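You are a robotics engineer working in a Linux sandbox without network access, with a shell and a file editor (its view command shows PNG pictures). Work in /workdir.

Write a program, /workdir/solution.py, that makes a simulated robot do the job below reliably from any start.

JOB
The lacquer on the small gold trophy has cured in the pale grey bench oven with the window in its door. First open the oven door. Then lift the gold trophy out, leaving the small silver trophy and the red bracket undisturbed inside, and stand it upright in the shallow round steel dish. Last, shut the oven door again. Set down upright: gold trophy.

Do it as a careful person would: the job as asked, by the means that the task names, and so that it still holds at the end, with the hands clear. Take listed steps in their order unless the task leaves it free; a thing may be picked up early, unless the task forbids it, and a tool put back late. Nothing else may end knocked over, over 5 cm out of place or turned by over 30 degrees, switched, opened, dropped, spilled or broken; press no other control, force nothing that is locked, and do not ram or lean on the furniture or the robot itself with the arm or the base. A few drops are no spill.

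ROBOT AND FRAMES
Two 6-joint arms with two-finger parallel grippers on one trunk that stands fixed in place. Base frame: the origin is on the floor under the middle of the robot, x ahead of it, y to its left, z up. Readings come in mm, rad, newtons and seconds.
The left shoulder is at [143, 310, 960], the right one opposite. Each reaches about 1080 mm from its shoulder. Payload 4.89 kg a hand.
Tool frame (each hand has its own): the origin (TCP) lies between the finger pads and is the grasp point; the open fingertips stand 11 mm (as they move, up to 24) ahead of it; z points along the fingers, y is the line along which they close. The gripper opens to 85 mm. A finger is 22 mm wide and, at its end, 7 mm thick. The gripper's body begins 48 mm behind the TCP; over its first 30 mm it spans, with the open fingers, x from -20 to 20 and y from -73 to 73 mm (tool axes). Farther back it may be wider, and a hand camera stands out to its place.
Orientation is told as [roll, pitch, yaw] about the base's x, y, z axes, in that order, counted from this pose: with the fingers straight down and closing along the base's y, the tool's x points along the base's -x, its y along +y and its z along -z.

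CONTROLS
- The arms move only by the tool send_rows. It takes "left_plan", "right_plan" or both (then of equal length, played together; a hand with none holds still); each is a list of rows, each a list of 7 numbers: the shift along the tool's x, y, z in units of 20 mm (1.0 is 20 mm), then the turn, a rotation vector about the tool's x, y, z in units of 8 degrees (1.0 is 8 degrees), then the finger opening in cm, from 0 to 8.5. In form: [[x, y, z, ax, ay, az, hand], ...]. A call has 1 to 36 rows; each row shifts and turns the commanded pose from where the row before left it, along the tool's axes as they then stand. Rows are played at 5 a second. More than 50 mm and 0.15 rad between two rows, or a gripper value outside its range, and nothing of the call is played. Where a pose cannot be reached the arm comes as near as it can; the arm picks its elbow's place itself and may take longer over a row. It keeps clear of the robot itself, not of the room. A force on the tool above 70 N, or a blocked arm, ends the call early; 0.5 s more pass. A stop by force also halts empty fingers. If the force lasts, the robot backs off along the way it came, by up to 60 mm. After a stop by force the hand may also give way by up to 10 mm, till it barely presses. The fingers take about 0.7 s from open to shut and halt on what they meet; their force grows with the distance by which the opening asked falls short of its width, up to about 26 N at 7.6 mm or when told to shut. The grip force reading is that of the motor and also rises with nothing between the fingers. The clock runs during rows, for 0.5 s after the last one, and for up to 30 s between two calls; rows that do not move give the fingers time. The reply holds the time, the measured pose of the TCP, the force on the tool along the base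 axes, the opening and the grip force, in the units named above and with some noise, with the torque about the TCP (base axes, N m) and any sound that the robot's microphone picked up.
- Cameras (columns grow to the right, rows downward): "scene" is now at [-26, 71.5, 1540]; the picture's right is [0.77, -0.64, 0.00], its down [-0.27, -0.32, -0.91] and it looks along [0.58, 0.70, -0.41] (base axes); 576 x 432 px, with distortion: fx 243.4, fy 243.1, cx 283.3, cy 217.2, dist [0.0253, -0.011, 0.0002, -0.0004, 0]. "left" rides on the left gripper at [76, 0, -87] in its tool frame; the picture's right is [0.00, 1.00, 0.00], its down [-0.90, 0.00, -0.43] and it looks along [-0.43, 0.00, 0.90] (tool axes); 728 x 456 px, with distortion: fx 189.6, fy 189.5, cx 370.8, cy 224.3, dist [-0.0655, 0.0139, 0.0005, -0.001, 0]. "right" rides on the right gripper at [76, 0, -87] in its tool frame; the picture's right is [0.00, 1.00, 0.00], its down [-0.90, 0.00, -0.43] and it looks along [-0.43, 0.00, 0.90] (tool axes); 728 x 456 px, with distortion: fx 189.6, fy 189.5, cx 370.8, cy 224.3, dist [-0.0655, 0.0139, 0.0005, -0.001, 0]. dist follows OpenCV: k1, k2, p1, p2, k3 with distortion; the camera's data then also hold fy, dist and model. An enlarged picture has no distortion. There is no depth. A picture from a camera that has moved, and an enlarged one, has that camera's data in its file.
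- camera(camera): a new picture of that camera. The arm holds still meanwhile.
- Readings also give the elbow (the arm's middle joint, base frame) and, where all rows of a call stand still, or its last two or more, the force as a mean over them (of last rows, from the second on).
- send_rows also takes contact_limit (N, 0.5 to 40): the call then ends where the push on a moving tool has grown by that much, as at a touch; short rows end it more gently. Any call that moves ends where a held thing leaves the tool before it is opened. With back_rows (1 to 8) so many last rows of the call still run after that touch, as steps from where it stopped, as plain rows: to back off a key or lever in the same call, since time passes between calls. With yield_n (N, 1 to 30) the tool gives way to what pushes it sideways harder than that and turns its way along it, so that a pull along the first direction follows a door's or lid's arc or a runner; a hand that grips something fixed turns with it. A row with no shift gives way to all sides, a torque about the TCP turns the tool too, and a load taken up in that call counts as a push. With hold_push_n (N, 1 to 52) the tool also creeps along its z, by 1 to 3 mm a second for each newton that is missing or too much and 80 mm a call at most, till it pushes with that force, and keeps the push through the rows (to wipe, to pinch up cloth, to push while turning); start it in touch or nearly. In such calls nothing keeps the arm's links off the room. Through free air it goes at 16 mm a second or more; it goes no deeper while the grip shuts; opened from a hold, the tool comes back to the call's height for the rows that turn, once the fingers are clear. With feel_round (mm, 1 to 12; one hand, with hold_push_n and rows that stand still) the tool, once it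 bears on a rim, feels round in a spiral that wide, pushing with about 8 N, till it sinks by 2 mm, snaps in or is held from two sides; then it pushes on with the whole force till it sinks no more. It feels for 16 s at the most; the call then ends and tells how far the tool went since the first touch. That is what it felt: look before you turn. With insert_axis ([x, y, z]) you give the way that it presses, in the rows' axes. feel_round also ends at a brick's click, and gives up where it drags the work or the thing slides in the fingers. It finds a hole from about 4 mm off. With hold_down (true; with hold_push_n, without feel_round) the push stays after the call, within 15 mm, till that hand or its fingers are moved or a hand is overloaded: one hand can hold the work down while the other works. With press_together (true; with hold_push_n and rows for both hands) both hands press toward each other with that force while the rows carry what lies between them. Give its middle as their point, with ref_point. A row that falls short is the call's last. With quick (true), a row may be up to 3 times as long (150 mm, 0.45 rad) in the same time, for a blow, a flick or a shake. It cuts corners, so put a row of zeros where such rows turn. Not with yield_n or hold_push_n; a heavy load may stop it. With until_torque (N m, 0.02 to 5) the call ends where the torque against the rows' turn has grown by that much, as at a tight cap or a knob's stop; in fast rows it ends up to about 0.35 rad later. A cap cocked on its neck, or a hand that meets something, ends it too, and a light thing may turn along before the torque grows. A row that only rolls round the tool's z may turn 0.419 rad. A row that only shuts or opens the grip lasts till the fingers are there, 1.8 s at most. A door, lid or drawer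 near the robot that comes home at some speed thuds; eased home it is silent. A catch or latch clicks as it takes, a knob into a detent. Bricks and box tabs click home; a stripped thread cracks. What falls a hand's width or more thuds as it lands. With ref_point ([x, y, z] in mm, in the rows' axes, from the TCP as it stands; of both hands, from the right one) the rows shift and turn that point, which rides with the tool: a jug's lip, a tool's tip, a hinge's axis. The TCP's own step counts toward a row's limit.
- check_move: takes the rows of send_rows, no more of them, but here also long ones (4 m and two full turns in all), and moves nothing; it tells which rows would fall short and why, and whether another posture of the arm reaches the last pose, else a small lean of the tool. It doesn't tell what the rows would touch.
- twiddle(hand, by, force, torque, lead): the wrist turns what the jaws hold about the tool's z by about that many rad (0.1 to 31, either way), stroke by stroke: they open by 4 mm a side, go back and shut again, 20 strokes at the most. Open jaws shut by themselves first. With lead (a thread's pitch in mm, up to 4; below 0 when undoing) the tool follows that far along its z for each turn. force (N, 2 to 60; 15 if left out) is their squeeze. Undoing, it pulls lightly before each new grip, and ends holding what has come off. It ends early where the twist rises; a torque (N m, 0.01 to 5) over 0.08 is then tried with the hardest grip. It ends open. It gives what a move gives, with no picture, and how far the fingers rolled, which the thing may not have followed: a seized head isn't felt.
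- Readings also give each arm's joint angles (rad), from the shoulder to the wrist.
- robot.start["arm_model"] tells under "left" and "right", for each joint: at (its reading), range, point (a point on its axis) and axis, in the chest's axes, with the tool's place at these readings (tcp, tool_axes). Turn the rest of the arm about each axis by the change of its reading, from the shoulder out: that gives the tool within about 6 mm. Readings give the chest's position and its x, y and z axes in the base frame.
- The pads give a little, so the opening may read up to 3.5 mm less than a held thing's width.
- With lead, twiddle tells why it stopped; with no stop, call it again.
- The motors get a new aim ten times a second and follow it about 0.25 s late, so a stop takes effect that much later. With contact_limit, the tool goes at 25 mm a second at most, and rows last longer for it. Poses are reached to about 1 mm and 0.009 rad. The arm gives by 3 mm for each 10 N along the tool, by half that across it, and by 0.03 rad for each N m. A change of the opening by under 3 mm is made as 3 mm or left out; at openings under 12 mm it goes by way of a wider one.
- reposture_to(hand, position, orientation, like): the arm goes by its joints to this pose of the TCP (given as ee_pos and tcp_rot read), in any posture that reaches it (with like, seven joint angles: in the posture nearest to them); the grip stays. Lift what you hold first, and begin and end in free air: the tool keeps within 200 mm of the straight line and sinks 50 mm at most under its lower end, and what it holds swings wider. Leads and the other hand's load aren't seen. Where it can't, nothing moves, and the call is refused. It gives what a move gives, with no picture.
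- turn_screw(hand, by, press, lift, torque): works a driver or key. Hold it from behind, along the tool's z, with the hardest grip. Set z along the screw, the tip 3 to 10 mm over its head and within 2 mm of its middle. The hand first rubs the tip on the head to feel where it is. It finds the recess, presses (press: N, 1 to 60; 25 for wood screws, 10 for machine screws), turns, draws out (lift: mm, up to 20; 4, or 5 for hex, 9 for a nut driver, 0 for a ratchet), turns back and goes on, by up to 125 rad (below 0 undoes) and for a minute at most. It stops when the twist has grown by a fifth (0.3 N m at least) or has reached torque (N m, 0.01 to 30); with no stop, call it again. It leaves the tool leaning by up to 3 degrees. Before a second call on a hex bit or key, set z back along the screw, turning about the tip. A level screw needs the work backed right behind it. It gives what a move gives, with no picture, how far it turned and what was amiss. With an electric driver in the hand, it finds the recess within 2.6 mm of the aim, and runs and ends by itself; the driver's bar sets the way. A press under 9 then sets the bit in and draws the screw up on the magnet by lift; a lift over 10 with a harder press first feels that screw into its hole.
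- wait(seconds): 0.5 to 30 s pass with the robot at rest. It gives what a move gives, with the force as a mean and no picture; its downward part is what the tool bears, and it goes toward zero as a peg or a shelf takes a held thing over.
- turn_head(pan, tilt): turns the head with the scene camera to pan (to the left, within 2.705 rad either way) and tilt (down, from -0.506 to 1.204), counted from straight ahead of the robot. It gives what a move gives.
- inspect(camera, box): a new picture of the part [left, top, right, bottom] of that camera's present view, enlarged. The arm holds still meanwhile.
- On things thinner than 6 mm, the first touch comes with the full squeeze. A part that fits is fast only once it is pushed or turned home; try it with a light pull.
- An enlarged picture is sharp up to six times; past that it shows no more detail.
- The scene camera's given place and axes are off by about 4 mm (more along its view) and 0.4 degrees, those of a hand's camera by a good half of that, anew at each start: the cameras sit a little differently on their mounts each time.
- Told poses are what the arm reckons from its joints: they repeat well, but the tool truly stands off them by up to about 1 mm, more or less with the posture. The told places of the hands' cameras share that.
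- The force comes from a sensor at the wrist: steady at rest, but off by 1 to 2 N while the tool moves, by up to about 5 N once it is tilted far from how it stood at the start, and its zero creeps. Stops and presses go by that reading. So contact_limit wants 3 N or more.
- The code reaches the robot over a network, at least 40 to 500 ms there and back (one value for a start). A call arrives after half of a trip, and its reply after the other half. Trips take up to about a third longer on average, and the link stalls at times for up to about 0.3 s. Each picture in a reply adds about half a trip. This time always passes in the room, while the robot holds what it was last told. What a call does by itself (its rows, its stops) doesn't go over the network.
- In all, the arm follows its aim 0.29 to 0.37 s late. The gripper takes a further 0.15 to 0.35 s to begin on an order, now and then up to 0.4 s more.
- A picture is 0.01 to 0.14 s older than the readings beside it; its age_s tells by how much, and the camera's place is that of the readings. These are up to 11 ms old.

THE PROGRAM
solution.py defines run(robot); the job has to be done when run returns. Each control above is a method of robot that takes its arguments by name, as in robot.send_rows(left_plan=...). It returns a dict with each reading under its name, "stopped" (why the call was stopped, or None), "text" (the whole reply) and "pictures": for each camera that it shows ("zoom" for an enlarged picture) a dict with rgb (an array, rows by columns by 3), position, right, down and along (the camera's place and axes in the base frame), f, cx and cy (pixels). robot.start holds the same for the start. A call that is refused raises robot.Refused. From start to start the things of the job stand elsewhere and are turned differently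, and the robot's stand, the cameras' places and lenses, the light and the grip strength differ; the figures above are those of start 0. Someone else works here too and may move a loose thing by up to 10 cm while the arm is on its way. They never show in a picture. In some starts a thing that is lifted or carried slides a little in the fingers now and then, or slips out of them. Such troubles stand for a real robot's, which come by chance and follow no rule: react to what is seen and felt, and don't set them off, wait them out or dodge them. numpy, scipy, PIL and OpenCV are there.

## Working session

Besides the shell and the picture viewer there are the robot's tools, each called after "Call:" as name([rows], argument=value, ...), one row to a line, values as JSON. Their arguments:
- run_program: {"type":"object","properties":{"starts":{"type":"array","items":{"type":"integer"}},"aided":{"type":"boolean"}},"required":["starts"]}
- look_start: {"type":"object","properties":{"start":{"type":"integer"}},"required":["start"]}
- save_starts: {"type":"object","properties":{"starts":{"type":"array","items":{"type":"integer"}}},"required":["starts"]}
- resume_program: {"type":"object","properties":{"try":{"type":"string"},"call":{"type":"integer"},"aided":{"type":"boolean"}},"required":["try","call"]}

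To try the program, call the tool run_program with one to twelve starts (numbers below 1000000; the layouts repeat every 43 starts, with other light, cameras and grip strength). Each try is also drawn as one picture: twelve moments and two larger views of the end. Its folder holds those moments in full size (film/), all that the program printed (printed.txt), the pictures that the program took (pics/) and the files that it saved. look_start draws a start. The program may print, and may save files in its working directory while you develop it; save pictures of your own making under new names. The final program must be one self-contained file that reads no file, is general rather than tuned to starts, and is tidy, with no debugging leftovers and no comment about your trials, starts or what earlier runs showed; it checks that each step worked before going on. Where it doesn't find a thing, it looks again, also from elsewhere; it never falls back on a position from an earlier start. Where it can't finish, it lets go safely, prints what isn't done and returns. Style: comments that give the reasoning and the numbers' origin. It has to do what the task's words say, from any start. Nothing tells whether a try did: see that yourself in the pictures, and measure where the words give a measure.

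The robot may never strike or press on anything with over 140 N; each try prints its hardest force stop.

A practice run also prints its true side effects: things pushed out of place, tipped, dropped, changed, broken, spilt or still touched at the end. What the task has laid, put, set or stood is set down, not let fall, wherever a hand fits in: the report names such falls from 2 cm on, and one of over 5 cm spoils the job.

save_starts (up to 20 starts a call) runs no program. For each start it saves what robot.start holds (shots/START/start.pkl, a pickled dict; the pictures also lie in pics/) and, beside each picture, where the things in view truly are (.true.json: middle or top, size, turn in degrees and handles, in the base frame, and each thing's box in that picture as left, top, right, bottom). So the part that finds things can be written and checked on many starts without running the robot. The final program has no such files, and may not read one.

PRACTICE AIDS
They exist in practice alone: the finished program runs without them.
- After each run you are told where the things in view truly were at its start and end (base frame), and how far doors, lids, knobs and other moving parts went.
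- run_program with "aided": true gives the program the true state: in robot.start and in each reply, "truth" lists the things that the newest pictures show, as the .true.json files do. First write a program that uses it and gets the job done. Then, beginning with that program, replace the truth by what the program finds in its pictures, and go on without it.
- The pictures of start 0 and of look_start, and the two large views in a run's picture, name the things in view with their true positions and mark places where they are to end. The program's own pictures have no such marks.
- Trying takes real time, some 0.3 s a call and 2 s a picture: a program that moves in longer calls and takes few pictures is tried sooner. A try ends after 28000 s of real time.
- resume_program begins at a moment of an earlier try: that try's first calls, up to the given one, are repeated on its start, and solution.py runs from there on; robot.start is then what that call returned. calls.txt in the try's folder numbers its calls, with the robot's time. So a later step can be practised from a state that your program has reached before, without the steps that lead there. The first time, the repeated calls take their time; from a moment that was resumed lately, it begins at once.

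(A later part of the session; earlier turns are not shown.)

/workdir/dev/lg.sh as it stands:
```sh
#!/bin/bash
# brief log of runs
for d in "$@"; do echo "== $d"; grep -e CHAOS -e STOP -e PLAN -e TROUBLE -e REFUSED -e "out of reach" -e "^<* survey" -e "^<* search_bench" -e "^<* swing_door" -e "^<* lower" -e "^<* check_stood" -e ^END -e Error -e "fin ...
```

```bash
cd /workdir; cat dev/src/3_plan.py
```

```text
# ---------------------------------------------------------------------------
# Paths.  A path is an array of poses; gaps is a function as Room.gaps of poses.
# ---------------------------------------------------------------------------

POSE_SCALE = np.array([1, 1, 1, 220, 220, 140.0])  # how far a turn by 1 rad moves the hand's parts
LEAST_ROOM = 0.3  # no path is taken that has less


def lengths(steps):
    return np.linalg.norm(steps * POSE_SCALE, axis=-1)


def straight(start, goal, step):
    return np.linspace(start, goal, int(lengths(goal - start) / step) + 2)


def respace(path, steps):
    """The same path with its poses apart by about steps, given for each old pose."""
    steps = np.broadcast_to(steps, len(path))
    count = np.r_[0, np.cumsum(lengths(np.diff(path, axis=0)) * (1 / steps[1:] + 1 / steps[:-1]) / 2)]
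    marks = np.linspace(0, count[-1], int(count[-1]) + 3)
    return np.array([np.interp(marks, count, column) for column in path.T]).T


def stretches(path, marked):
    """Cut a path where marked, given for each step, changes.  Yields the steps' ends and their mark."""
    for steps in np.split(np.arange(len(marked)), np.flatnonzero(np.diff(marked)) + 1):
        yield path[steps + 1], marked[steps[0]]


def free_steps(gaps, lines, floor):
    """How many poses of each line have at least floor of room, counted from its beginning."""
    free = gaps(lines.reshape(-1, 6)).min(1).reshape(lines.shape[:2]) >= floor
    return np.cumprod(free, axis=1).sum(1)


def least_room(gaps, path):
    return gaps(respace(path, 3.0)).min()


def is_free(gaps, start, goal, floor):
    line = straight(start, goal, 8)
    return all(gaps(poses).min() >= floor for poses in (line[::6], line))  # a coarse test settles most


def explore(gaps, start, goal, floor, rounds):
    """A rough path with at least floor of room, from two random trees, or None."""
    def branch(tree, node):
        return [] if node < 0 else branch(tree, parents[tree][node]) + [nodes[tree][node]]

    nodes, parents, tried = [start[None], goal[None]], [[-1], [-1]], set()
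    margin = np.array([250, 250, 200, 0.7, 0.5, 0.5])
    low, high = np.minimum(start, goal) - margin, np.maximum(start, goal) + margin
    for turn in range(rounds):
        tree = turn % 2
        own, other = nodes[tree], nodes[1 - tree]
        index = cKDTree(own * POSE_SCALE)
        apart, nearest = index.query(other[-300:] * POSE_SCALE)
        pairs = np.c_[nearest, np.arange(len(other))[-300:]][np.argsort(apart), ::1 - 2 * tree]
        for a, b in [pair for pair in map(tuple, pairs) if pair not in tried][:3]:
            tried.add((a, b))
            if is_free(gaps, nodes[0][a], nodes[1][b], floor):
                return np.array(branch(0, a) + branch(1, b)[::-1])
        # Aims lie anywhere, or near the tree, where a narrow way is found sooner.
        near = own[RANDOM.integers(len(own), size=100)]
        aims = np.r_[RANDOM.uniform(low, high, (30, 6)), near + RANDOM.normal(0, 40, near.shape) / POSE_SCALE]
        roots = index.query(aims * POSE_SCALE)[1]
        steps = aims - own[roots]
        steps *= (RANDOM.uniform(2, 12, len(aims)) / lengths(steps))[:, None]
        lines = own[roots, None] + np.arange(1, 6)[:, None] * steps[:, None]
        reached = free_steps(gaps, lines, floor)
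        grown = np.flatnonzero(reached)
        nodes[tree] = np.r_[own, lines[grown, reached[grown] - 1]]
        parents[tree] += list(roots[grown])
    return None


def shorten(gaps, path, floor):
    """Leave out the corners that a straight line can skip."""
    kept = [0]
    while kept[-1] < len(path) - 1:
        ends = range(len(path) - 1, kept[-1] + 1, -1)
        kept.append(next((k for k in ends if is_free(gaps, path[kept[-1]], path[k], floor)), kept[-1] + 1))
    return path[kept]


def relax(gaps, path, rounds):
    """Pull a path taut while all that is near pushes it away (Newton's method).

    The push grows with the fourth power of nearness: in the open the path keeps
    some 40 mm off, and in a narrow place it takes the middle.
    """
    def nearness(gap):
        """The cost of a gap with its slope and bend; inside a thing it goes on as a parabola."""
        distance, depth = np.maximum(gap, 0) + 6, np.maximum(-gap, 0)
        cost = 0.08 * (40 / distance) ** 4
        slope, bend = -4 * cost / distance, 20 * cost / distance ** 2
        return cost - slope * depth + bend * depth ** 2 / 2, slope - bend * depth, bend

    def energy(path):
        return (lengths(np.diff(path, axis=0)) ** 2 / spans).sum() / 2 + shares @ nearness(gaps(path[1:-1]))[0].sum(1)

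    path = respace(path, 10.0)
    most = 2 * len(path) + 20
    for _ in range(rounds):
        path = respace(path, np.clip(gaps(path).min(1), 7, 30))
        inner, count = path[1:-1], len(path) - 2
        if count > most:  # it is caught in something and only gets longer
            break
        steps = np.diff(path, axis=0) * POSE_SCALE
        spans = np.linalg.norm(steps, axis=1) + 1e-6
        shares = (spans[1:] + spans[:-1]) / 2
        nudges = np.r_[np.zeros((1, 6)), np.diag(0.5 / POSE_SCALE)]
        probed = gaps((inner + nudges[:, None]).reshape(-1, 6)).reshape(7, count, -1)
        slopes = np.clip((probed[1:] - probed[0]) / 0.5, -8, 8)  # a joint's angle may jump
        _, push, stiffness = (term * shares[:, None] for term in nearness(probed[0]))
        headings = steps / spans[:, None]
        gradient = np.einsum("inm,nm->ni", slopes, push) + headings[:-1] - headings[1:]
        blocks = np.einsum("inm,jnm,nm->nij", slopes, slopes, stiffness)
        along = headings[:-1] + headings[1:]  # poses must not slide along the path, past a narrow place
        blocks += along[:, :, None] * along[:, None] * (1 + 10 * np.einsum("nii->n", blocks))[:, None, None]
        pull = np.repeat(1 / spans, 6)
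        bands = [pull[6:] + pull[:-6] + 1e-4, -pull[6:-6], -pull[6:-6]]
        hessian = sparse.block_diag(blocks) + sparse.diags(bands, [0, 6, -6], (6 * count,) * 2)
        shift = -spsolve(hessian.tocsc(), gradient.ravel()).reshape(count, 6)
        shift *= np.minimum(1, 30 / (np.linalg.norm(shift, axis=1, keepdims=True) + 1e-9))
        shift = np.pad(shift / POSE_SCALE, ((1, 1), (0, 0)))
        better = min((path + size * shift for size in (1.5, 0.6, 0.2, 0.05, 0)), key=energy)
        path, moved = better, lengths(better - path).max()
        if moved < 0.1:
            break
    return path


def find_path(gaps, start, goal, hint=None):
    """A smooth path with much room, its poses the closer the less room they have; or None.

    hint: a path that led nearly from start to goal before.
    """
    def rough_paths():
        if hint is not None:
            yield np.r_[[start], hint[1:-1], [goal]]
        # Searching among slightly shrunken obstacles widens the narrow ways; relax restores the room.
        for floor, rounds in ((8, 60), (0, 100), (-4, 200), (-7, 200), (-4, 300)):
            floor = min(floor, ends - 4)
            rough = explore(gaps, start, goal, floor, rounds)
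            if rough is not None:
                yield shorten(gaps, rough, floor)

    ends = gaps(np.array([start, goal])).min()
    best, best_room = None, min(LEAST_ROOM, ends - 1)
    for rough in rough_paths():
        path = relax(gaps, rough, rounds=50)
        room = least_room(gaps, path)
        if room > best_room:
            best, best_room = path, room
        if room > min(0.6 * ends, ends - 1, 7):
            break
    return None if best is None else respace(best, np.clip(1.2 * gaps(best).min(1), 5, 30))


def evolve(merit, low, high, first=600, rounds=14):
    """The best values between low and high for merit, and their merit."""
    low, high = np.array(low, float), np.array(high, float)
    values = RANDOM.uniform(low, high, (first, len(low)))
    merits = merit(values)
    for spread in np.geomspace(0.12, 0.004, rounds):
        best = np.argsort(-merits)[:14]
        values, merits = values[best], merits[best]
        # Differences between good values lead along the narrow valleys.
        a, b, c = values[RANDOM.integers(len(values), size=(3, 140))]
        young = a + RANDOM.normal(0, 0.6, (140, 1)) * (b - c) + RANDOM.normal(0, spread, a.shape) * (high - low)
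        young = np.clip(young, low, high)
        values, merits = np.r_[values, young], np.r_[merits, merit(young)]
    return values[merits.argmax()], merits.max()


def comfort(room):
    """What so much room is worth: much at first, little beyond a finger's width."""
    return np.where(room > 0, -30 / (np.abs(room) + 2), -15 + 7.5 * room)


# ---------------------------------------------------------------------------
# Taking the gold trophy and putting it down
# ---------------------------------------------------------------------------

POSTURES = [Posture(hand, back, over) for back in (False, True) for hand in SIDE for over in (True, False)]
FORWARD_POSTURES = POSTURES[:4]
GRIP_WIDTH = 40.0  # about where the fingers stand on the trophy
LEAST_GRIP = 12.0  # any narrower, they do not have it
LET_GO_WIDTH = 54.0  # a little wider than its rim

# The angles are those of a pose, in the trophy's own frame.  height: above its
# foot, where the tool's axis meets the trophy's.  short: how far the TCP stays
# short of that point.  opening: of the fingers on the way in.
Grasp = namedtuple("Grasp", "posture yaw pitch roll height short opening")

# place: the trophy as it is to be put down.  way_in: from the arm's home to the
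# grasp.  way_out: from just above the grasp to just above the place.  room: the
# least on either way.
Plan = namedtuple("Plan", "grasp place way_in way_out room")


def home_pose(posture):
    position, axes, _ = forward(posture.hand, home_joints(posture))
    return poses_of(posture, position[None], axes[None])[0]


def grasp_poses(room, grasp, trophy):
    """The poses in which a grasp holds a trophy; the fields of grasp may be arrays."""
    yaw, pitch, roll, height, short = np.reshape(np.broadcast_arrays(*grasp[1:6]), (5, -1))
    own = tool_axes(grasp.posture, np.c_[np.zeros((len(yaw), 3)), yaw, pitch, roll])
    axes = turn_z(room.yaw) @ trophy.axes @ own
    position = room.to_base(trophy.foot + height[:, None] * trophy.axis) - short[:, None] * axes[..., 2]
    return np.c_[position, room.yaw + yaw, pitch, roll] if trophy.stands else poses_of(grasp.posture, position, axes)


def in_hand(grasp):
    """The feet and axes of held trophies in the tool's frame; the fields of grasp may be arrays."""
    pitch, roll, height, short = np.reshape(np.broadcast_arrays(*grasp[2:6]), (4, -1))
    axes = tool_axes(grasp.posture, np.c_[np.zeros((len(pitch), 4)), pitch, roll])[:, 2]
    return short[:, None] * UP - height[:, None] * axes, axes


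def load_of(grasp):
    """The held trophy as balls in the tool's frame."""
    held = Trophy(*(part[0] for part in in_hand(grasp)))
    return np.c_[held.foot + TROPHY_BALLS[:, :3] @ held.axes.T, TROPHY_BALLS[:, 3]]


def insecurity(grasp, stands):
    """What speaks against a grasp, in the units of comfort.

    The pads should cover the cone well and close square to it.  They are 22 mm
    wide and end 21 mm beyond the TCP.  A standing trophy hangs best from high
    up; a lying one is taken deep and near its centre of weight, or it would swing.
    """
    tilt = np.abs(grasp.roll - np.pi * np.round(grasp.roll / np.pi))
    upper_pad = grasp.height + RIM_RADIUS * np.sin(tilt)
    balance = np.maximum(78 - grasp.height, 0) / 45 if stands else (grasp.height - 60) / 14
    return ((np.maximum(grasp.short - 3, 0) / (12 if stands else 6)) ** 3 + (tilt / 0.14) ** 2
            + (np.maximum(upper_pad - 92, 0) / 12) ** 4 + balance ** 2)


def best_grasp(room, posture, place=None):
    """The best grasp of the gold trophy in a posture, and its merit.

    With a place, the same hold must be able to put the trophy there.
    """
    emptied = replace(room, gold=None)

    def merit(values):
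        grasp = Grasp(posture, *values.T[:6])
        poses = grasp_poses(room, grasp, room.gold)
        worth = comfort(np.minimum(room.clearance(posture, poses, grasp.opening),
                                   emptied.clearance(posture, poses, GRIP_WIDTH)))
        if place is not None:
            there = grasp_poses(room, grasp._replace(yaw=values[:, 6]), place)
            worth += comfort(emptied.clearance(posture, there, LET_GO_WIDTH + 6))
        return worth - insecurity(grasp, room.gold.stands)

    pitches = (-0.45, 0.8) if room.gold.stands else (-1.3, 1.3)
    found = []
    for roll in (0, np.pi, -np.pi):  # the camera may be above or below the hand
        values, worth = evolve(merit, [-1.35, pitches[0], roll - 0.3, 25, -4, GRIP_WIDTH, -1.4],
                               [1.35, pitches[1], roll + 0.3, 110, 31, 85, 1.4])
        found.append((Grasp(posture, *values[:6]), worth))
    return max(found, key=lambda pair: pair[1])


def set_down_pose(room, grasp, place):
    """The pose with the most room in which this hold puts the trophy in a place, and that room."""
    yaws = np.arange(-1.5, 1.5, 0.03)
    poses = grasp_poses(room, grasp._replace(yaw=yaws), place)
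    rooms = replace(room, gold=None).clearance(grasp.posture, poses, LET_GO_WIDTH)
    best = np.argmax(np.minimum(rooms, 30) - 2 * np.abs(yaws))
    return poses[best], rooms[best]


def free_places(room):
    """Where the gold trophy could be put down for a while, the handiest first.

    One that stands in the oven may go nearer to the shelf's front.  One that has fallen may be
    laid down again with its cup toward the robot, from where a hand can best tip it upright.
    """
    spots = grid([-70], range(-560, -100, 90), [0])
    places = [Trophy(spot) for spot in spots]
    if not room.gold.stands:
        places += [Trophy(resting(spot, axis, TROPHY_HEIGHT / 2), axis)
                   for spot in spots for axis in leaning(np.pi + np.array([0, 0.9, -0.9]), LYING_TILT)]
    elif room.gold.on_shelf:
        places += [Trophy(foot) for foot in grid(range(60, 230, 20), range(-290, -60, 20), [SHELF])]
    above = np.array([[place.foot + height * place.axis + 25 * UP for height in (20, 60, 80)] for place in places])
    free = replace(room, gold=None).distance(room.to_base(above)).min(1)
    ease = [min(gap, 60) - (0.25 * place.foot[0] if place.on_shelf else 30) for gap, place in zip(free, places)]
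    return [places[k] for k in np.argsort(ease)[::-1] if free[k] > 36]


def resting_places(room, grasp, least):
    """Places that this hold can reach and from which a grasp of more than least merit leads to the dish."""
    tested, poor = [room.gold], []
    for place in free_places(room):
        if any(np.linalg.norm(place.foot - other.foot) < 45 for other in tested):
            continue
        room_there = set_down_pose(room, grasp, place)[1]
        if room_there > 3:
            tested.append(place)
            there = replace(room, gold=place)
            onward = max(best_grasp(there, posture, Trophy(room.dish))[1] for posture in FORWARD_POSTURES)
            if comfort(room_there) + onward > good_merit(place) - 2:
                yield place
            elif onward > least:
                poor.append((comfort(room_there) + onward, place))
    yield from (place for _, place in sorted(poor, key=lambda pair: -pair[0]))


def good_merit(trophy):
    """A grasp that has this merit is taken at once.  Fingertips that take a fallen trophy are always near the bench."""
    return -5 if trophy.stands else -9


def grasp_options(room):
    """Ways to move the trophy, best first: a grasp and the places to which it could bring it."""
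    def searched(posture, place):
        found = best_grasp(room, posture, place)
        if -60 < found[1] < good + 1:  # near the limit it pays to search longer
            found = max([found] + [best_grasp(room, posture, place) for _ in range(3)], key=lambda pair: pair[1])
        return found

    def usable(options):
        for grasp, _, direct in sorted(options, key=lambda option: -option[1]):
            if room.clearance(grasp.posture, grasp_poses(room, grasp, room.gold), grasp.opening)[0] > LEAST_ROOM:
                if not direct:
                    yield grasp, resting_places(room, grasp, least)
                elif set_down_pose(room, grasp, dish)[1] > 3:
                    yield grasp, [dish]

    dish, good = Trophy(room.dish), good_merit(room.gold)
    options = [(*searched(posture, dish), True) for posture in FORWARD_POSTURES]
    yield from usable([option for option in options if option[1] > good])
    options = [option for option in options if option[1] <= good]
    # Taking it twice is slower and gives more chances to go wrong, so it must gain something.
    least = max([-20] + [merit + 2 for _, merit, _ in options])
    for posture in POSTURES:
        grasp, merit = searched(posture, None)
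        options.append((grasp, merit + good + 2 - 0.7 * posture.back, False))
    yield from usable(options)


def carry_gaps(room, grasp):
    """Gaps for a hand that holds the trophy.

    Some more, which never close, keep the trophy upright, low over the bench and
    away from its edge.  If it slips then, it does not fall far, and on its foot.
    """
    emptied, load, (_, (axis,)) = replace(room, gold=None), load_of(grasp), in_hand(grasp)

    def gaps(poses):
        axes = tool_axes(grasp.posture, poses)
        centres, radii = poses[:, None, :3] + load[:, :3] @ axes.transpose(0, 2, 1), load[:, 3]
        x, y, z = np.moveaxis(room.to_oven(centres), -1, 0)
        to_room = replace(emptied, dish=None).distance(centres) - radii
        to_dish = 2.5 * (dish_distance((x, y, z), room.dish) - radii)  # the rim's height is well known: pass it closely
        height, inward, lean = (z - radii).min(1), x.mean(1) - BENCH_EDGE, (axes @ axis)[:, :2]
        urges = np.c_[1.0 - height / 130, 1.8 - height / 18, inward / 80 - 0.6, 0.5 + lean / 0.05, 0.5 - lean / 0.05]
        return np.c_[emptied.gaps(grasp.posture, poses, GRIP_WIDTH), np.minimum(to_room, to_dish),
                     10 + 10 * np.exp(np.minimum(urges, 3))]

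    return gaps


def raised(room, grasp, pose, on_shelf):
    """A pose that holds the trophy clear of its support: by a little in the oven, else above the dish's rim."""
    rise = 8 if on_shelf else DISH_HEIGHT + 5
    above, gaps = pose + [0, 0, rise, 0, 0, 0], carry_gaps(room, grasp)
    if gaps(above[None]).min() > 9:
        return above
    scope = np.r_[[0.6 * rise] * 3, [0.02] * 3]
    return above + evolve(lambda shifts: np.minimum(gaps(above + shifts).min(1), 9) - 0.1 * lengths(shifts),
                          -scope, scope, 100, 5)[0]


def plans(room):
    """Plans to bring the gold trophy to the dish, or a step nearer to that."""
    for grasp, places in grasp_options(room):
        gaps_in, gaps_out = partial(room.gaps, grasp.posture, opening=grasp.opening), carry_gaps(room, grasp)
        pose = grasp_poses(room, grasp, room.gold)[0]
        lifted = raised(room, grasp, pose, room.gold.on_shelf)
        way_in = find_path(gaps_in, home_pose(grasp.posture), pose)
        if way_in is None or gaps_out(lifted[None]).min() < LEAST_ROOM:
            continue
        for place in islice(places, 6):
            hover = raised(room, grasp, set_down_pose(room, grasp, place)[0], place.on_shelf)
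            way_out = find_path(gaps_out, lifted, hover)
            if way_out is not None:
                room_in, room_out = least_room(gaps_in, way_in), least_room(gaps_out, way_out)
                yield Plan(grasp, place, way_in, way_out, min(room_in, room_out))
                if room_out > room_in:  # then another place would gain nothing
                    break


def plan_fetch(room):
    """The first plan with more room than the pictures are off, else the roomiest; None if there is none."""
    narrow = []
    for _ in range(2):  # the search is a random one, so it may do better a second time
        for plan in plans(room):
            if plan.room > 2.5:
                return plan
            narrow.append(plan)
    return max(narrow, key=lambda plan: plan.room, default=None)


def lookout(room, posture, eye, target, roll, opening):
    """A roomy pose that has the hand's camera near eye with target in its view, or None."""
    def poses(changes):
        eyes = room.to_base(eye + changes[:, :3])
        ahead = room.to_base(target) - eyes
        angles = np.c_[np.arctan2(ahead[:, 1], ahead[:, 0]), np.arctan2(-ahead[:, 2], np.hypot(*ahead.T[:2])),
                       np.full(len(eyes), roll)] + changes[:, 3:]
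        return np.c_[eyes - tool_axes(posture, np.c_[eyes, angles]) @ CAMERA_PLACE, angles]

    def merit(changes):
        return np.minimum(room.clearance(posture, poses(changes), opening), 35) - 0.1 * lengths(changes)

    freedom = np.array([120, 120, 70, 0.35, 0.35, 0.6])
    pose = poses(evolve(merit, -freedom, freedom, 300, 6)[0][None])
    return pose[0] if room.clearance(posture, pose, opening)[0] > 15 else None


# ---------------------------------------------------------------------------
# The door
# ---------------------------------------------------------------------------

HANDLE_OPENING = 30.0  # 10 mm on each side of the bar, and a finger still fits between bar and door
HANDLE_MIDDLE = 182.0

# poses: where the hand holds the bar at each of the door's angles.
Swing = namedtuple("Swing", "posture angles poses merit")


def swing_for(room, posture, pitch, angles):
    """The best way for one hand to hold the bar over these angles, as far as it can.

    The round bar turns freely in the pads, so the hand's yaw is free at each
    angle; dynamic programming picks the smooth course with the most room.
    """
    yaws = room.yaw + np.arange(-2.6, 1.3, 0.06)
    poses = np.zeros((len(angles), len(yaws), 6))
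    poses[..., :3] = room.to_base([turn_z(-angle) @ HANDLE + HANDLE_MIDDLE * UP for angle in angles])[:, None]
    poses[..., 3], poses[..., 4] = yaws, pitch
    swinging = replace(room, door=np.repeat(angles, len(yaws)), handle_held=True)
    rooms = swinging.clearance(posture, poses.reshape(-1, 6), HANDLE_OPENING).reshape(poses.shape[:2])
    worth = np.where(rooms > 3, comfort(rooms) - pitch, -np.inf)  # a level hand pulls best
    jump = np.abs(np.subtract.outer(np.arange(len(yaws)), np.arange(len(yaws))))
    toll = np.where(jump <= 2, 0.15 * jump ** 2, np.inf)
    total, links = worth[0], []
    for row in worth[1:]:
        options = total - toll
        if not np.isfinite(options.max(1) + row).any():
            break
        links.append(options.argmax(1))
        total = options.max(1) + row
    if not np.isfinite(total).any():
        return Swing(posture, angles[:0], poses[:0, 0], -np.inf)
    course = [total.argmax()]
    for link in links[::-1]:
        course.insert(0, link[course[0]])
    poses = poses[range(len(course)), course]
    for _ in range(3):  # round off the steps from yaw to yaw
        poses[1:-1, 3] = (poses[:-2, 3] + 2 * poses[1:-1, 3] + poses[2:, 3]) / 4
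    return Swing(posture, angles[:len(course)], poses, total.max() / len(course))


def swings(room, goal):
    """The ways to swing the door toward the angle goal, the farthest and roomiest first."""
    angles = np.linspace(room.door, goal, int(abs(goal - room.door) / 0.04) + 2)
    found = [swing_for(room, posture, pitch, angles)
             for posture in FORWARD_POSTURES for pitch in (0.0, 0.3, 0.6, 0.9)]
    # A change of posture takes a little time, so the arm's first one wins a tie.
    return sorted((swing for swing in found if len(swing.angles) > 1),
                  key=lambda swing: -0.3 * len(swing.angles) - swing.merit + 0.3 * swing.posture.over)


def in_sweep(middle, radius, door):
    """Whether the door meets a round thing on the bench between shut and this angle."""
    along, _, _ = turn_z(door) @ middle
    return middle[0] < 27 and along > -radius and np.hypot(*middle[:2]) < DOOR_WIDTH + radius


# ---------------------------------------------------------------------------
# The dish, where it stands in the door's way
# ---------------------------------------------------------------------------

# Two spread fingertips keep the round dish between them as they push, so that it
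# neither strays nor turns.  They touch its rim 47 mm short of its middle, and the
# side of a finger that does so is some 5 mm ahead of the fingertip's middle.
PUSH_OPENING, PUSH_STANDOFF = 80.0, 52.0

# start: a pose just short of the dish.  end: the pose in which it has been pushed.
Push = namedtuple("Push", "posture start end merit")


def push_for(room, posture, shift):
    """The roomiest way for one hand to push the dish by shift, given in the oven's frame."""
    shift = turn_z(room.yaw) @ shift
    heading, cleared = np.arctan2(shift[1], shift[0]), replace(room, dish=None, gold=None)

    def poses(angles, short, share):
        yaw, pitch, _ = angles.T
        tips = room.to_base(room.dish * (1, 1, 0)) + share * shift - (PUSH_STANDOFF + short) * leaning(yaw, np.pi / 2)
        tips[:, 2] += 8 + 11 * np.cos(pitch)  # a finger is 22 mm wide; its lower corner stays 8 mm above the bench
        return np.c_[tips - finger_tip(PUSH_OPENING) * leaning(yaw, np.pi / 2 + pitch), angles]

    def merit(angles):
        gaps = [room.gaps(posture, poses(angles, 21, 0), PUSH_OPENING)]
        gaps += [cleared.gaps(posture, poses(angles, 0, share), PUSH_OPENING) for share in np.linspace(0, 1, 5)]
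        gaps = np.min(gaps, axis=0)
        gaps[:, :FINGER_BALLS] *= 4  # the fingers are meant to be near bench and dish
        return comfort(gaps.min(1)) - 4 * (angles[:, 0] - heading) ** 2

    found = [evolve(merit, [heading - 0.4, 0.5, roll - 0.02], [heading + 0.4, 1.4, roll + 0.02], 100, 4)
             for roll in (0, np.pi, -np.pi)]
    angles, worth = max(found, key=lambda pair: pair[1])
    return Push(posture, poses(angles[None], 21, 0)[0], poses(angles[None], 0, 1)[0], worth)


def plan_push(room, shift):
    """The best push for which there is room and a way to its start, or None."""
    pushes = sorted((push_for(room, posture, shift) for posture in FORWARD_POSTURES), key=lambda push: -push.merit)
    for push in pushes:
        gaps = partial(room.gaps, push.posture, opening=PUSH_OPENING)
        if push.merit > -6 and find_path(gaps, home_pose(push.posture), push.start) is not None:
            return push
    return None
```

```bash
cd /workdir; cat dev/src/2_room.py; cat dev/logged.py
```

```text
# ---------------------------------------------------------------------------
# Shapes.  The robot is a set of balls [x, y, z, radius]; the room is a distance
# field.  From the first wrist joint on, the robot's outline was gauged by touch
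# and holds to about 2 mm; the bulky elbow has a margin for its corners.
# ---------------------------------------------------------------------------

CAMERA_PLACE = np.array([76.0, 0.0, -87.0])  # of a hand's camera, in the tool's frame


def balls(centres, radius):
    return np.c_[np.reshape(centres, (-1, 3)), np.full(np.size(centres) // 3, float(radius))]


def finger_tip(opening):
    """How far the fingertips stand ahead of the TCP."""
    return np.interp(opening, [0, 25, 55, 85], [24, 23, 19, 11])


def hand_balls(opening):
    """Gripper, camera and last wrist joint in the tool's frame."""
    half, tip = opening / 2, finger_tip(opening)
    knuckle = np.array([half + 25, tip - 50])
    heel = np.array([np.interp(opening, [0, 25, 85], [57, 62, 62]), np.interp(opening, [0, 85], [-63, -88])])
    quarter = [(7.5, half + 3.5, tip - 3.5, 4.5), (5.5, half + 5.5, tip - 11, 6),
               (4.5, half + 6.8, tip - 21, 7), (4.5, half + 7, tip - 31, 7),
               (6, half + 16, tip - 41, 8), (6, *knuckle, 8)]
    quarter += [(6, *(knuckle + share * (heel - knuckle)), 7) for share in (0.33, 0.67, 1)]
    middle = [(0, half + 2, tip - 54, 15), (0, half / 2 + 8, tip / 2 - 62, 17.5), (0, 15, -72, 19.5),
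              (0, 26, -90, 19.5), (-41, 5, -96, 13), (-41, 5, -111, 13)]
    return np.vstack([
        [np.multiply(ball, (x, y, 1, 1)) for ball in quarter for x in (1, -1) for y in (1, -1)],
        [np.multiply(ball, (1, y, 1, 1)) for ball in middle for y in (1, -1)],
        balls([(x, y, z) for x, z in ((78, -90), (89, -106), (74, -111)) for y in (5, -5)], 10),
        balls([(44, 0, -112), (60, 0, -106)], 13),
        balls(ring(24, -108, 8), 14), balls([(0, 0, z) for z in (-130, -152, -174)], 38.5),
        balls([(0, 0, z) for z in (-200, -228, -256)], 41.5), balls(ring(25, -284, 8), 17)])


HAND_TABLE = np.array([hand_balls(opening) for opening in range(86)])


def arm_balls(links, ahead):
    """Centres and radii of the balls from the shoulder to the second wrist joint."""
    shoulder, elbow, wrist1, wrist2, out, neck = links
    upper = (elbow + (WRIST_OFFSET - WRIST_1) * out - shoulder) / UPPER_ARM
    fore = (wrist1 - elbow) / FOREARM
    across = np.cross(neck, ahead)
    parts = [(shoulder + 0 * out + k * UP, 82) for k in (0, -80)] + [(shoulder - 120 * out, 86)]
    parts += [(shoulder - 135 * out + k * upper, 62) for k in (110, 160, 210, 260, 310)]
    parts += [(shoulder - 122 * out + k * upper, radius) for k, radius in ((50, 86), (372, 104), (408, 104))]
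    parts += [(elbow - 16 * out + k * fore, 78) for k in (-15, 30, 78)]
    parts += [(elbow + k * fore, 42) for k in (150, 185, 220, 255)]
    parts += [(wrist1 + 5 * out + k * fore, 60.5) for k in (-63, -28, 7)]
    parts += [(wrist2 + k * out, 40) for k in (30, 60)] + [(wrist2 + k * neck, 41.5) for k in (-14, 16, 46)]
    parts += [(wrist2 - 42 * neck + u * ahead + v * across, 17) for u, v, _ in ring(25, 0, 8)]
    return np.stack([centre for centre, _ in parts], -2), np.array([radius for _, radius in parts], float)


# Samples of those balls, by their index among the hand's and then the arm's.
HAND_SAMPLE = np.r_[0, 3, 20, 23, 32:36, 44, 47, 48, 51]  # fingertips, knuckles, heels, the box under the hand, camera
ARM_SAMPLE = np.r_[65, 69, -11, -15, -17, -19, -22, -24, -29]  # from the flange back to the upper arm
FINGER_BALLS = 16  # so many of the hand's are the fingers' ends
LONG_BALLS = 21  # so many of the arm's reach up to the first wrist joint


def robot_balls(hand, joints, opening):
    """A whole arm as it stands, in the base frame."""
    position, axes, links = forward(hand, joints)
    on_hand = HAND_TABLE[int(np.clip(opening, 0, 85))]
    return np.r_[np.c_[position + on_hand[:, :3] @ axes.T, on_hand[:, 3]], np.c_[arm_balls(links, axes[:, 2])]]


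# The trophies meet the fingers as a plain cone, from the block's corners to the rim.
TROPHY_HEIGHT, FOOT_RADIUS, RIM_RADIUS = 104.0, 17.5, 23.3
TROPHY_BALLS = np.vstack([balls(ring(12, 5, 6), 5.5), balls(ring(17.5, 98, 8), 6.5),
                          [(0, 0, z, FOOT_RADIUS + 0.056 * z) for z in (20, 38, 58, 80)]])
LYING_TILT, LYING_FOOT, LYING_RIM = np.radians(87), 16.3, 21.7  # how that cone lies, with the heights of its ends
DISH_RADIUS, DISH_HEIGHT, DISH_FLOOR, DISH_FLOOR_RADIUS = 62.0, 27.0, 4.0, 39.0
BENCH_TOP, BENCH_EDGE = 900.0, -180.0  # above the floor; before the hinge
SHELF = 96.0
HANDLE = np.array([-35.0, -330.0, 0.0])  # the upright bar, with the door shut
DOOR_WIDTH, DOOR_STOP = 361.0, np.radians(110)

# Boxes (low corner, high corner) in the oven's frame.
DOOR_BOXES = [((0, -360, 18), (24, 0, 330))]
HANDLE_BOXES = [((-40, -335, 112), (-30, -325, 252)), ((-40, -335, 112), (0, -325, 126)),
                ((-40, -335, 238), (0, -325, 252))]
CASE_BOXES = [((27, -30, 0), (380, 0, 330)), ((26, -510, 0), (380, -330, 330)), ((27, -510, 300), (380, 0, 330))]
FIXED_BOXES = CASE_BOXES + [
    ((BENCH_EDGE, -3000, -BENCH_TOP), (600, 3000, 0)),  # bench
    ((28, -510, 0), (380, 0, 48)), ((49, -510, 0), (380, 0, SHELF)),  # floor; shelf and all below it
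    ((345, -3000, 0), (600, 3000, 2000)), ((220, -200, 330), (380, 0, 400)),  # back and wall; flue
    ((-4, -462, 173), (27, -408, 227)), ((8, -480, 42), (27, -390, 78)),  # dial and buttons, with a margin
    # Keep out of the rest of the bench, where other people's things stand.
    ((50, -3000, 0), (600, -705, 90)), ((120, -3000, 0), (600, -770, 330)), ((-180, -3000, 0), (600, -1010, 170)),
    ((-130, 210, 0), (600, 3000, 30)), ((50, 310, 0), (600, 3000, 260))]

# The robot's own body in the base frame: the trunk with the head as a rod, and the stand.
TRUNK = (np.array([-80.0, 0.0, 300.0]), np.array([-80.0, 0.0, 1560.0]), 150.0)
STAND = ((-400, -540, 0), (170, 540, 855))


class Trophy(namedtuple("Trophy", "foot axis", defaults=[UP])):
    """The middle of its foot, and the direction from there to its cup."""

    @property
    def stands(self):
        return self.axis[2] == 1

    @property
    def lies(self):
        return np.isclose(self.axis[2], np.cos(LYING_TILT))

    @property
    def play(self):
        """Along and about which axes its support lets it move; one that leans on something may do all."""
        return np.array([(1, 1, 0), (0, 0, self.lies)]) if self.stands or self.lies else np.ones((2, 3))

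    @property
    def middle(self):
        return self.foot + TROPHY_HEIGHT / 2 * self.axis

    @property
    def on_shelf(self):
        return self.middle[2] > SHELF

    @property
    def axes(self):
        """Its own frame.  x is the way a hand would come: level if it stands, downward if it lies."""
        ahead = np.array([0.1, 0.0, -1.0])
        ahead = unit(ahead - ahead @ self.axis * self.axis)
        return np.c_[ahead, np.cross(self.axis, ahead), self.axis]


def resting(points, axes, height):
    """The feet of trophies that rest on a flat top, with their axes over these points at this height along them."""
    sine = np.hypot(axes[..., 0], axes[..., 1])
    rise = np.maximum(LYING_FOOT * sine, LYING_RIM * sine - TROPHY_HEIGHT * axes[..., 2])
    return points - height * axes * (1, 1, 0) + rise[..., None] * UP


def corner_distance(*gaps):
    """Signed distance to a shape that is bounded on its own along each of several axes."""
    outside = sum(np.maximum(gap, 0) ** 2 for gap in gaps)
    return np.sqrt(outside) + np.minimum(np.maximum.reduce(gaps), 0)


def box_distance(points, low, high):
    return corner_distance(*(np.maximum(a - p, p - b) for p, a, b in zip(points, low, high)))


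def rod_distance(points, start, end, radius):
    along, offset = end - start, points - start
    share = np.clip(dot(offset, along) / dot(along, along), 0, 1)
    return np.linalg.norm(offset - share[..., None] * along, axis=-1) - radius


def turned(points, origin, angle):
    """Points [x, y, z] as seen from a frame that stands at origin and is turned about z."""
    x, y = points[0] - np.float32(origin[0]), points[1] - np.float32(origin[1])
    c, s = np.float32(np.cos(angle)), np.float32(np.sin(angle))
    return c * x + s * y, c * y - s * x, points[2]


def trophy_distance(points, trophy):
    x, y, z = np.tensordot(np.float32(trophy.axes.T), points - np.float32(trophy.foot)[:, None, None], 1)
    radius = FOOT_RADIUS + (RIM_RADIUS - FOOT_RADIUS) * np.clip(z / (TROPHY_HEIGHT - 3), 0, 1)
    return corner_distance(np.hypot(x, y) - radius, np.maximum(-z, z - TROPHY_HEIGHT))


def dish_distance(points, floor):
    radius, z = np.hypot(*turned(points, floor, 0)[:2]), points[2]
    to_wall = 0.77 * (DISH_FLOOR_RADIUS - radius) + 0.64 * (z - DISH_FLOOR)  # the wall rises at 50 degrees
    return corner_distance(radius - DISH_RADIUS, np.maximum(z - DISH_HEIGHT, np.minimum(z - DISH_FLOOR, to_wall)))


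def ball_distance(points, centres, radii):
    """From points to the nearest of some balls, for each of many poses."""
    squares = dot(points, points)[:, :, None] + dot(centres, centres)[:, None] - 2 * points @ centres.transpose(0, 2, 1)
    return (np.sqrt(np.maximum(squares, 0)) - radii).min(-1)


@dataclass
class Room:
    """What is known of the place.  The things are given in the oven's frame."""
    origin: np.ndarray  # of the oven's frame, in the base frame
    yaw: float
    door: float = 0.0  # how far it is open; may be one angle for each pose tested
    gold: Trophy = None
    silver: Trophy = None
    bracket: np.ndarray = None  # x, y and turn
    dish: np.ndarray = None  # the middle of its floor
    handle_held: bool = False
    parked: dict = field(default_factory=dict)  # joint angles of the arms as they stand

    def to_base(self, points):
        return self.origin + np.asarray(points, float) @ turn_z(self.yaw).T

    def to_oven(self, points):
        return (np.asarray(points, float) - self.origin) @ turn_z(self.yaw)

    def handle_angle(self, points):
        """The door's angle at which its handle is at these points of the base frame."""
        x, y, _ = self.to_oven(points).T
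        return wrap(np.arctan2(HANDLE[1], HANDLE[0]) - np.arctan2(y, x), DOOR_STOP / 2)

    def distance(self, points):
        """From points of the base frame, shaped (poses, balls, 3), to the nearest thing."""
        points = np.ascontiguousarray(np.moveaxis(self.to_oven(points), -1, 0), np.float32)
        on_door = turned(points, (0, 0), -np.reshape(self.door, (-1, 1)))
        found = [box_distance(points, *box) for box in FIXED_BOXES]
        found += [box_distance(on_door, *box) for box in DOOR_BOXES + HANDLE_BOXES[self.handle_held:]]
        if self.gold is not None:
            found.append(trophy_distance(points, self.gold) + 1.5)  # brushing this one does no harm
        if self.silver is not None:
            found.append(trophy_distance(points, self.silver))
        if self.bracket is not None:
            local = turned(points, self.bracket, self.bracket[2])
            found.append(box_distance(local, (-40, -20, SHELF), (40, 20, SHELF + 45)))
        if self.dish is not None:
            found.append(dish_distance(points, self.dish))
        return np.minimum.reduce(found)

    def gaps(self, posture, poses, opening):
        """The room that each part of an arm has at each pose, and the pose's slack."""
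        _, links, slack = inverse(posture, poses)
        axes = tool_axes(posture, poses)
        hand = HAND_TABLE[np.broadcast_to(np.round(opening).astype(int), len(poses))]
        on_hand = poses[:, None, :3] + hand[..., :3] @ axes.transpose(0, 2, 1)
        on_arm, arm_radii = arm_balls(links, axes[..., 2])
        centres = np.concatenate([on_hand, on_arm], 1)
        radii = np.r_[hand[0, :, 3], arm_radii]
        to_room = self.distance(centres) - radii

        # The robot guards against meeting itself, so a sample of the balls is
        # enough here to keep the plan from running into that guard.
        rods = [TRUNK]
        if OTHER[posture.hand] in self.parked:
            tcp, _, other = forward(OTHER[posture.hand], self.parked[OTHER[posture.hand]])
            rods += [(other.shoulder - 125 * other.out, other.elbow - 118 * other.out, 90),
                     (other.elbow, other.wrist1, 70), (other.wrist2, other.wrist2 + WRIST_2 * other.neck, 70),
                     (other.wrist2 + WRIST_2 * other.neck, tcp, 90)]
        some = np.r_[HAND_SAMPLE, ARM_SAMPLE]
        to_body = np.minimum.reduce([rod_distance(centres[:, some], *rod) for rod in rods]
                                    + [box_distance(np.moveaxis(centres[:, some], -1, 0), *STAND)]) - radii[some]
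        to_arm = ball_distance(on_hand[:, HAND_SAMPLE], on_arm[:, :LONG_BALLS], arm_radii[:LONG_BALLS])
        return np.c_[to_room, to_body - 5, to_arm - radii[HAND_SAMPLE] - 12, slack]

    def clearance(self, posture, poses, opening):
        return self.gaps(posture, poses, opening).min(1)




# ---- development only: logging
import time as _time, json as _json, pickle as _pickle, traceback as _tb
np.set_printoptions(precision=1,suppress=True,linewidth=170)
_LOG=open('log.txt','w')
def log(*a): print(*a,file=_LOG,flush=True)
def _nm(p): return p.hand[0].upper()+' B'[p.back]+'uo'[p.over]
def _gs(g): return '%s y%3.0f p%3.0f r%4.0f h%3.0f s%2.0f w%2.0f'%(_nm(g.posture),*np.degrees(g[1:4]),*g[4:7])
def _ts(t): return 'None' if t is None else '%s%s'%(t.foot,'' if t.stands else ' ax[%.2f %.2f %.2f]'%tuple(t.axis))
_N=[0]; _TRUTH={}; _META=[]; _JOB=[]; _PICS=[0]
_call=Body.call
def _truth(r):
    tr=[t for t in r.get('truth',[]) if t['name']=='trophy']
    for t in r.get('truth',[]):
        if t['name']!='trophy': _TRUTH[t['name']]=t
    if len(tr)==2: _TRUTH['gold'],_TRUTH['silver']=tr
    elif len(tr)==1 and 'silver' in _TRUTH:
        _TRUTH['silver' if np.linalg.norm(np.subtract(tr[0]['centre'],_TRUTH['silver']['centre']))<20 else 'gold']=tr[0]
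def _tt(name):
    return _JOB[0].room.to_oven(_TRUTH[name]['centre']) if name in _TRUTH and 'centre' in _TRUTH[name] else ''
def call(self,control,**a):
    try: r=_call(self,control,**a)
    except Trouble as e:
        _N[0]+=1; log('  #%d REFUSED'%_N[0],e); raise
    _N[0]+=1; _truth(r)
    ex=[l for l in r['text'].split('\n') if not l.startswith(('left_','right_','chest','head','clock','stopped','stops so')) and 'joints allow' not in l]
    h='left' if 'left_plan' in a or a.get('hand')=='left' else 'right'
    if control in('send_rows','reposture_to'):
        log('  #%d %.0fs %s %s n%d %s'%(_N[0],r['clock'],h[0],control[:4],len(a.get(h+'_plan',[])),'cl%d'%a['contact_limit'] if 'contact_limit' in a else ''),_JOB[0].room.to_oven(r[h+'_ee_pos']),'F',r[h+'_force'],'w',r[h+'_gripper_width'],('STOP '+r['stopped'][:150]) if r['stopped'] else '',' | '.join(ex)[:220])
    if control=='wait': log('  #%d wait'%_N[0],r['left_force'],r['right_force'])
    if control=='inspect':
        j=_JOB[0]; p=r['pictures']['zoom']
        _META.append(dict(n=_N[0],camera=a['camera'],tag=list(_STACK),door=j.room.door,joints={h:x.joints() for h,x in j.arms.items()},width={h:x.width() for h,x in j.arms.items()},tool={h:x.measured() for h,x in j.arms.items()},
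            truth=dict(_TRUTH),origin=j.room.origin,yaw=j.room.yaw,mounts=copy.deepcopy(j.mounts),
            room={k:(tuple(v) if isinstance(v,tuple) else v) for k,v in vars(j.room).items()},hold={h:x.hold and (tuple(x.hold[0]),*x.hold[1:]) for h,x in j.arms.items()}))
        _pickle.dump(_META,open('meta.pkl','wb')); log('  #%d look'%_N[0],a['camera'],a['box'])
    return r
Body.call=call
_STACK=[]
def _trace(name,after=None):
    f=getattr(Job,name)
    def g(self,*a,**k):
        log('>'*(len(_STACK)+1),name); _STACK.append(name); t=_time.process_time()
        try: r=f(self,*a,**k)
        except Trouble as e:
            log('<'*len(_STACK),name,'TROUBLE',e); raise
        finally: _STACK.pop()
        if after: log('<'*(len(_STACK)+1),name,'cpu %.0fs'%(_time.process_time()-t),*after(self,r,*a))
        return r
    setattr(Job,name,g)
_init=Job.__init__
def _i(self,robot):
    _JOB.append(self); _truth(robot.start); _init(self,robot)
Job.__init__=_i
_oven=lambda s,r,*a:(s.room.origin,'%.2f'%np.degrees(s.room.yaw))
_gold=lambda s,r,*a:(r,'gold',_ts(s.room.gold),'true mid',_tt('gold'))
_dish=lambda s,r,*a:(r,'dish',s.room.dish,[_tt(k) for k in _TRUTH if 'dish' in k])
_door=lambda s,r,*a:('door %.1f'%np.degrees(s.room.door),'clicks',s.body.clicks)
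for _n,_a in dict(find_oven=_oven,study_oven=_oven,swing_door=_door,look_at_door=_door,
    survey=lambda s,r:(*_gold(s,r),'silver',_ts(s.room.silver),_tt('silver'),'bracket',s.room.bracket),
    search_bench=_gold,find_dish=_dish,follow_dish=_dish,check_gold=_gold,check_stood=_gold,release=_gold,
    check_hold=lambda s,r,arm,*a:(_gs(arm.hold),'held',_ts(s.held(arm)),'mid',s.held(arm).middle,'true',_tt('gold')),
    lower=lambda s,r,*a:(r,),check_others=None,push_dish=_dish,pick_up=None,carry=None,put_down=None,put_aside=None).items():
    if hasattr(Job,_n): _trace(_n,_a)
def _wrap(name,show):
    f=globals()[name]
    def g(*a,**k):
        t=_time.process_time(); r=f(*a,**k); log('   ',name,*show(r,*a,**k),'%.1fs'%(_time.process_time()-t)); return r
    globals()[name]=g
def _shp(p,gaps,start,goal,*a):
    e=gaps(np.array([start,goal])); return ('ends',e.min(1),e.argmin(1),None if p is None else 'n%d room %.1f'%(len(p),gaps(respace(p,3.)).min()))
_wrap('find_path',_shp)
_wrap('fit_oven',lambda r,*a:('%.2f'%r,))
_wrap('fit_trophy',lambda r,*a,**k:(_ts(r[0]),'plain %.2f'%r[1]))
_wrap('fit_hold',lambda r,*a:(_gs(r[0]),'plain %.2f'%r[1]))
_wrap('spot_gold',lambda r,*a:(_ts(r[0]),'plain %.2f'%r[1]))
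_wrap('spot_door',lambda r,*a:(r and np.degrees(r),))
_wrap('spot_dish',lambda r,*a:(r,))
_wrap('spot_oven',lambda r,*a:(r,))
_opts=grasp_options
def grasp_options(*a):
    for p in _opts(*a):
        log('OPTION',_gs(p[0])); yield p
_wrap('plan_fetch',lambda r,*a:('PLAN',r and _gs(r.grasp),r and _ts(r.place)))
_run=run
def run(robot):
    try: _run(robot)
    except Exception:
        log(_tb.format_exc()); raise
    finally: log('END cpu %.0f s, %d calls'%(_time.process_time(),_N[0]))
```

```bash
cd /workdir; dev/lg.sh runs/049_start1034 runs/049_start1035 runs/049_start1041
```

```text
== runs/049_start1034
< swing_door cpu 3s door 109.0 clicks 0
< survey cpu 8s True gold [238.6 -63.   96. ] true mid [237.2 -62.2 148.5] silver [ 109.7 -255.6   96. ] [ 110.2 -254.2  148.5] bracket [ 99.2 -86.1   2.8]
    plan_fetch PLAN None None 29.1s
< survey cpu 8s True gold [238.8 -62.9  96. ] true mid [237.3 -62.3 148.6] silver [ 109.7 -255.6   96. ] [ 110.3 -254.3  148.6] bracket [ 99.2 -86.    2.8]
    plan_fetch PLAN None None 26.8s
< swing_door cpu 3s door 0.0 clicks 1
END cpu 84 s, 73 calls
== runs/049_start1035
< swing_door cpu 3s door 108.9 clicks 0
< survey cpu 7s True gold [ 74.2 -86.2  96. ] true mid [ 74.1 -86.  147.8] silver [  68.  -165.3   96. ] [  68.9 -165.   147.8] bracket [ 169.1 -274.7    3.6]
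    plan_fetch PLAN R u y 19 p 33 r  -4 h100 s12 w67 [ -98.4 -651.2    4. ] 37.3s
  #53 181s r send n35  [ -72.6 -267.1  143.7] F [2.7, 1.8, 2.0] w 13.6 STOP stopped in row 25 (right hand): the held thing left the tool; the commanded pose is now the measured one 
<< carry TROUBLE the gold trophy slipped out of the fingers
< put_down TROUBLE the gold trophy slipped out of the fingers
< search_bench cpu 11s True gold [ -54.6 -183.6   16.3] ax[-0.43 0.90 0.05] true mid [ -77.  -136.6   18.8]
    plan_fetch PLAN R u y  4 p  7 r 179 h 62 s 9 w63 [ -98.4 -651.2    4. ] 14.6s
  #91 291s r send n27 cl3 [-108.6 -655.8   99. ] F [4.7, 1.6, 2.4] w 44.9 STOP touch row 2
<< lower cpu 0s True
  #100 302s r send n27 cl3 [-107.6 -656.6   99.4] F [4.3, 1.6, 3.0] w 44.9 STOP touch row 2
<< lower cpu 0s True
  #109 313s r send n27 cl3 [-107.4 -656.1   98.9] F [3.8, 1.0, 1.8] w 44.9 STOP touch row 2
  #112 316s r send n27 cl5 [-107.7 -656.1   98.5] F [4.1, 0.7, 2.2] w 44.9 STOP touch row 3
<< lower cpu 0s True
< put_down TROUBLE the trophy does not come to rest where it should
  #120 328s r send n27 cl3 [ -77.8 -477.2   98.4] F [3.8, 0.0, 3.0] w 44.9 STOP touch row 2
  #123 332s r send n28 cl5 [ -77.4 -477.1   98.4] F [4.1, 0.8, 2.8] w 44.9 STOP touch row 3
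<<< lower cpu 0s True
< search_bench cpu 10s True gold [ -56.  -459.2   16.3] ax[-0.78 -0.62 0.05] true mid [ -97.  -491.6   18.8]
    plan_fetch PLAN R u y -4 p 74 r 180 h 65 s 7 w84 [ -91.1 -728.4    4. ] 6.2s
<< check_gold TROUBLE the gold trophy is no longer where it was
< pick_up TROUBLE the gold trophy is no longer where it was
< search_bench cpu 8s True gold [ -55.7 -459.4   16.3] ax[-0.79 -0.62 0.05] true mid [ -97.  -491.6   18.8]
    plan_fetch PLAN R u y -3 p 74 r   1 h 65 s 7 w81 [ -91.3 -728.3    4. ] 6.0s
  #182 486s r send n28 cl3 [ -93.9 -727.4   75.7] F [0.4, 0.0, -1.4] w 45.6 STOP touch row 17
  #185 490s r send n15 cl5 [ -93.4 -728.1   75.5] F [0.4, 0.0, -1.5] w 45.6 STOP touch row 5
<< lower cpu 0s True
< check_stood cpu 2s None gold [ -89.5 -728.3    2.7] true mid [ -90.7 -727.6   55.8]
< swing_door cpu 4s door 0.0 clicks 1
END cpu 162 s, 203 calls
== runs/049_start1041
< swing_door cpu 3s door 109.2 clicks 0
< survey cpu 7s True gold [ 136.7 -101.9   96. ] true mid [ 136.3 -103.   148.2] silver [ 253.4 -181.2   96. ] [ 255.3 -182.   148.2] bracket [ 104.1 -192.     2.7]
    plan_fetch PLAN L u y 32 p 24 r  -0 h 87 s 8 w75 [ -51.4 -587.2    4. ] 12.2s
  #52 162s l send n36  [  98.9 -135.3  219.6] F [2.4, -0.7, 11.2] w 0.0 STOP stopped in row 14 (left hand): the held thing left the tool; the commanded pose is now the measured one 
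<< carry TROUBLE the gold trophy slipped out of the fingers
< put_down TROUBLE the gold trophy slipped out of the fingers
  #54 166s l send n2 cl9 [  86.3 -131.7  223.9] F [1.9, -0.5, 0.9] w 0.0 STOP stopped in row 2 (left hand): the held thing left the tool; the commanded pose is now the measured one 
< survey cpu 10s True gold [ 115.3 -110.9  112.3] ax[0.63 -0.77 0.05] true mid [ 147.4 -152.   115.2] silver [ 252.4 -181.7   96. ] [ 255.4 -182.1  148.2] bracket [ 104.4 -192.5    2.7]
    plan_fetch PLAN None None 16.4s
< survey cpu 8s True gold [ 115.9 -110.2  112.3] ax[0.61 -0.79 0.05] true mid [ 147.4 -152.   115.2] silver [ 252.9 -181.5   96. ] [ 255.4 -182.1  148.2] bracket [ 104.1 -192.4    2.6]
    plan_fetch PLAN None None 17.3s
< swing_door cpu 4s door 0.0 clicks 1
END cpu 92 s, 97 calls
```

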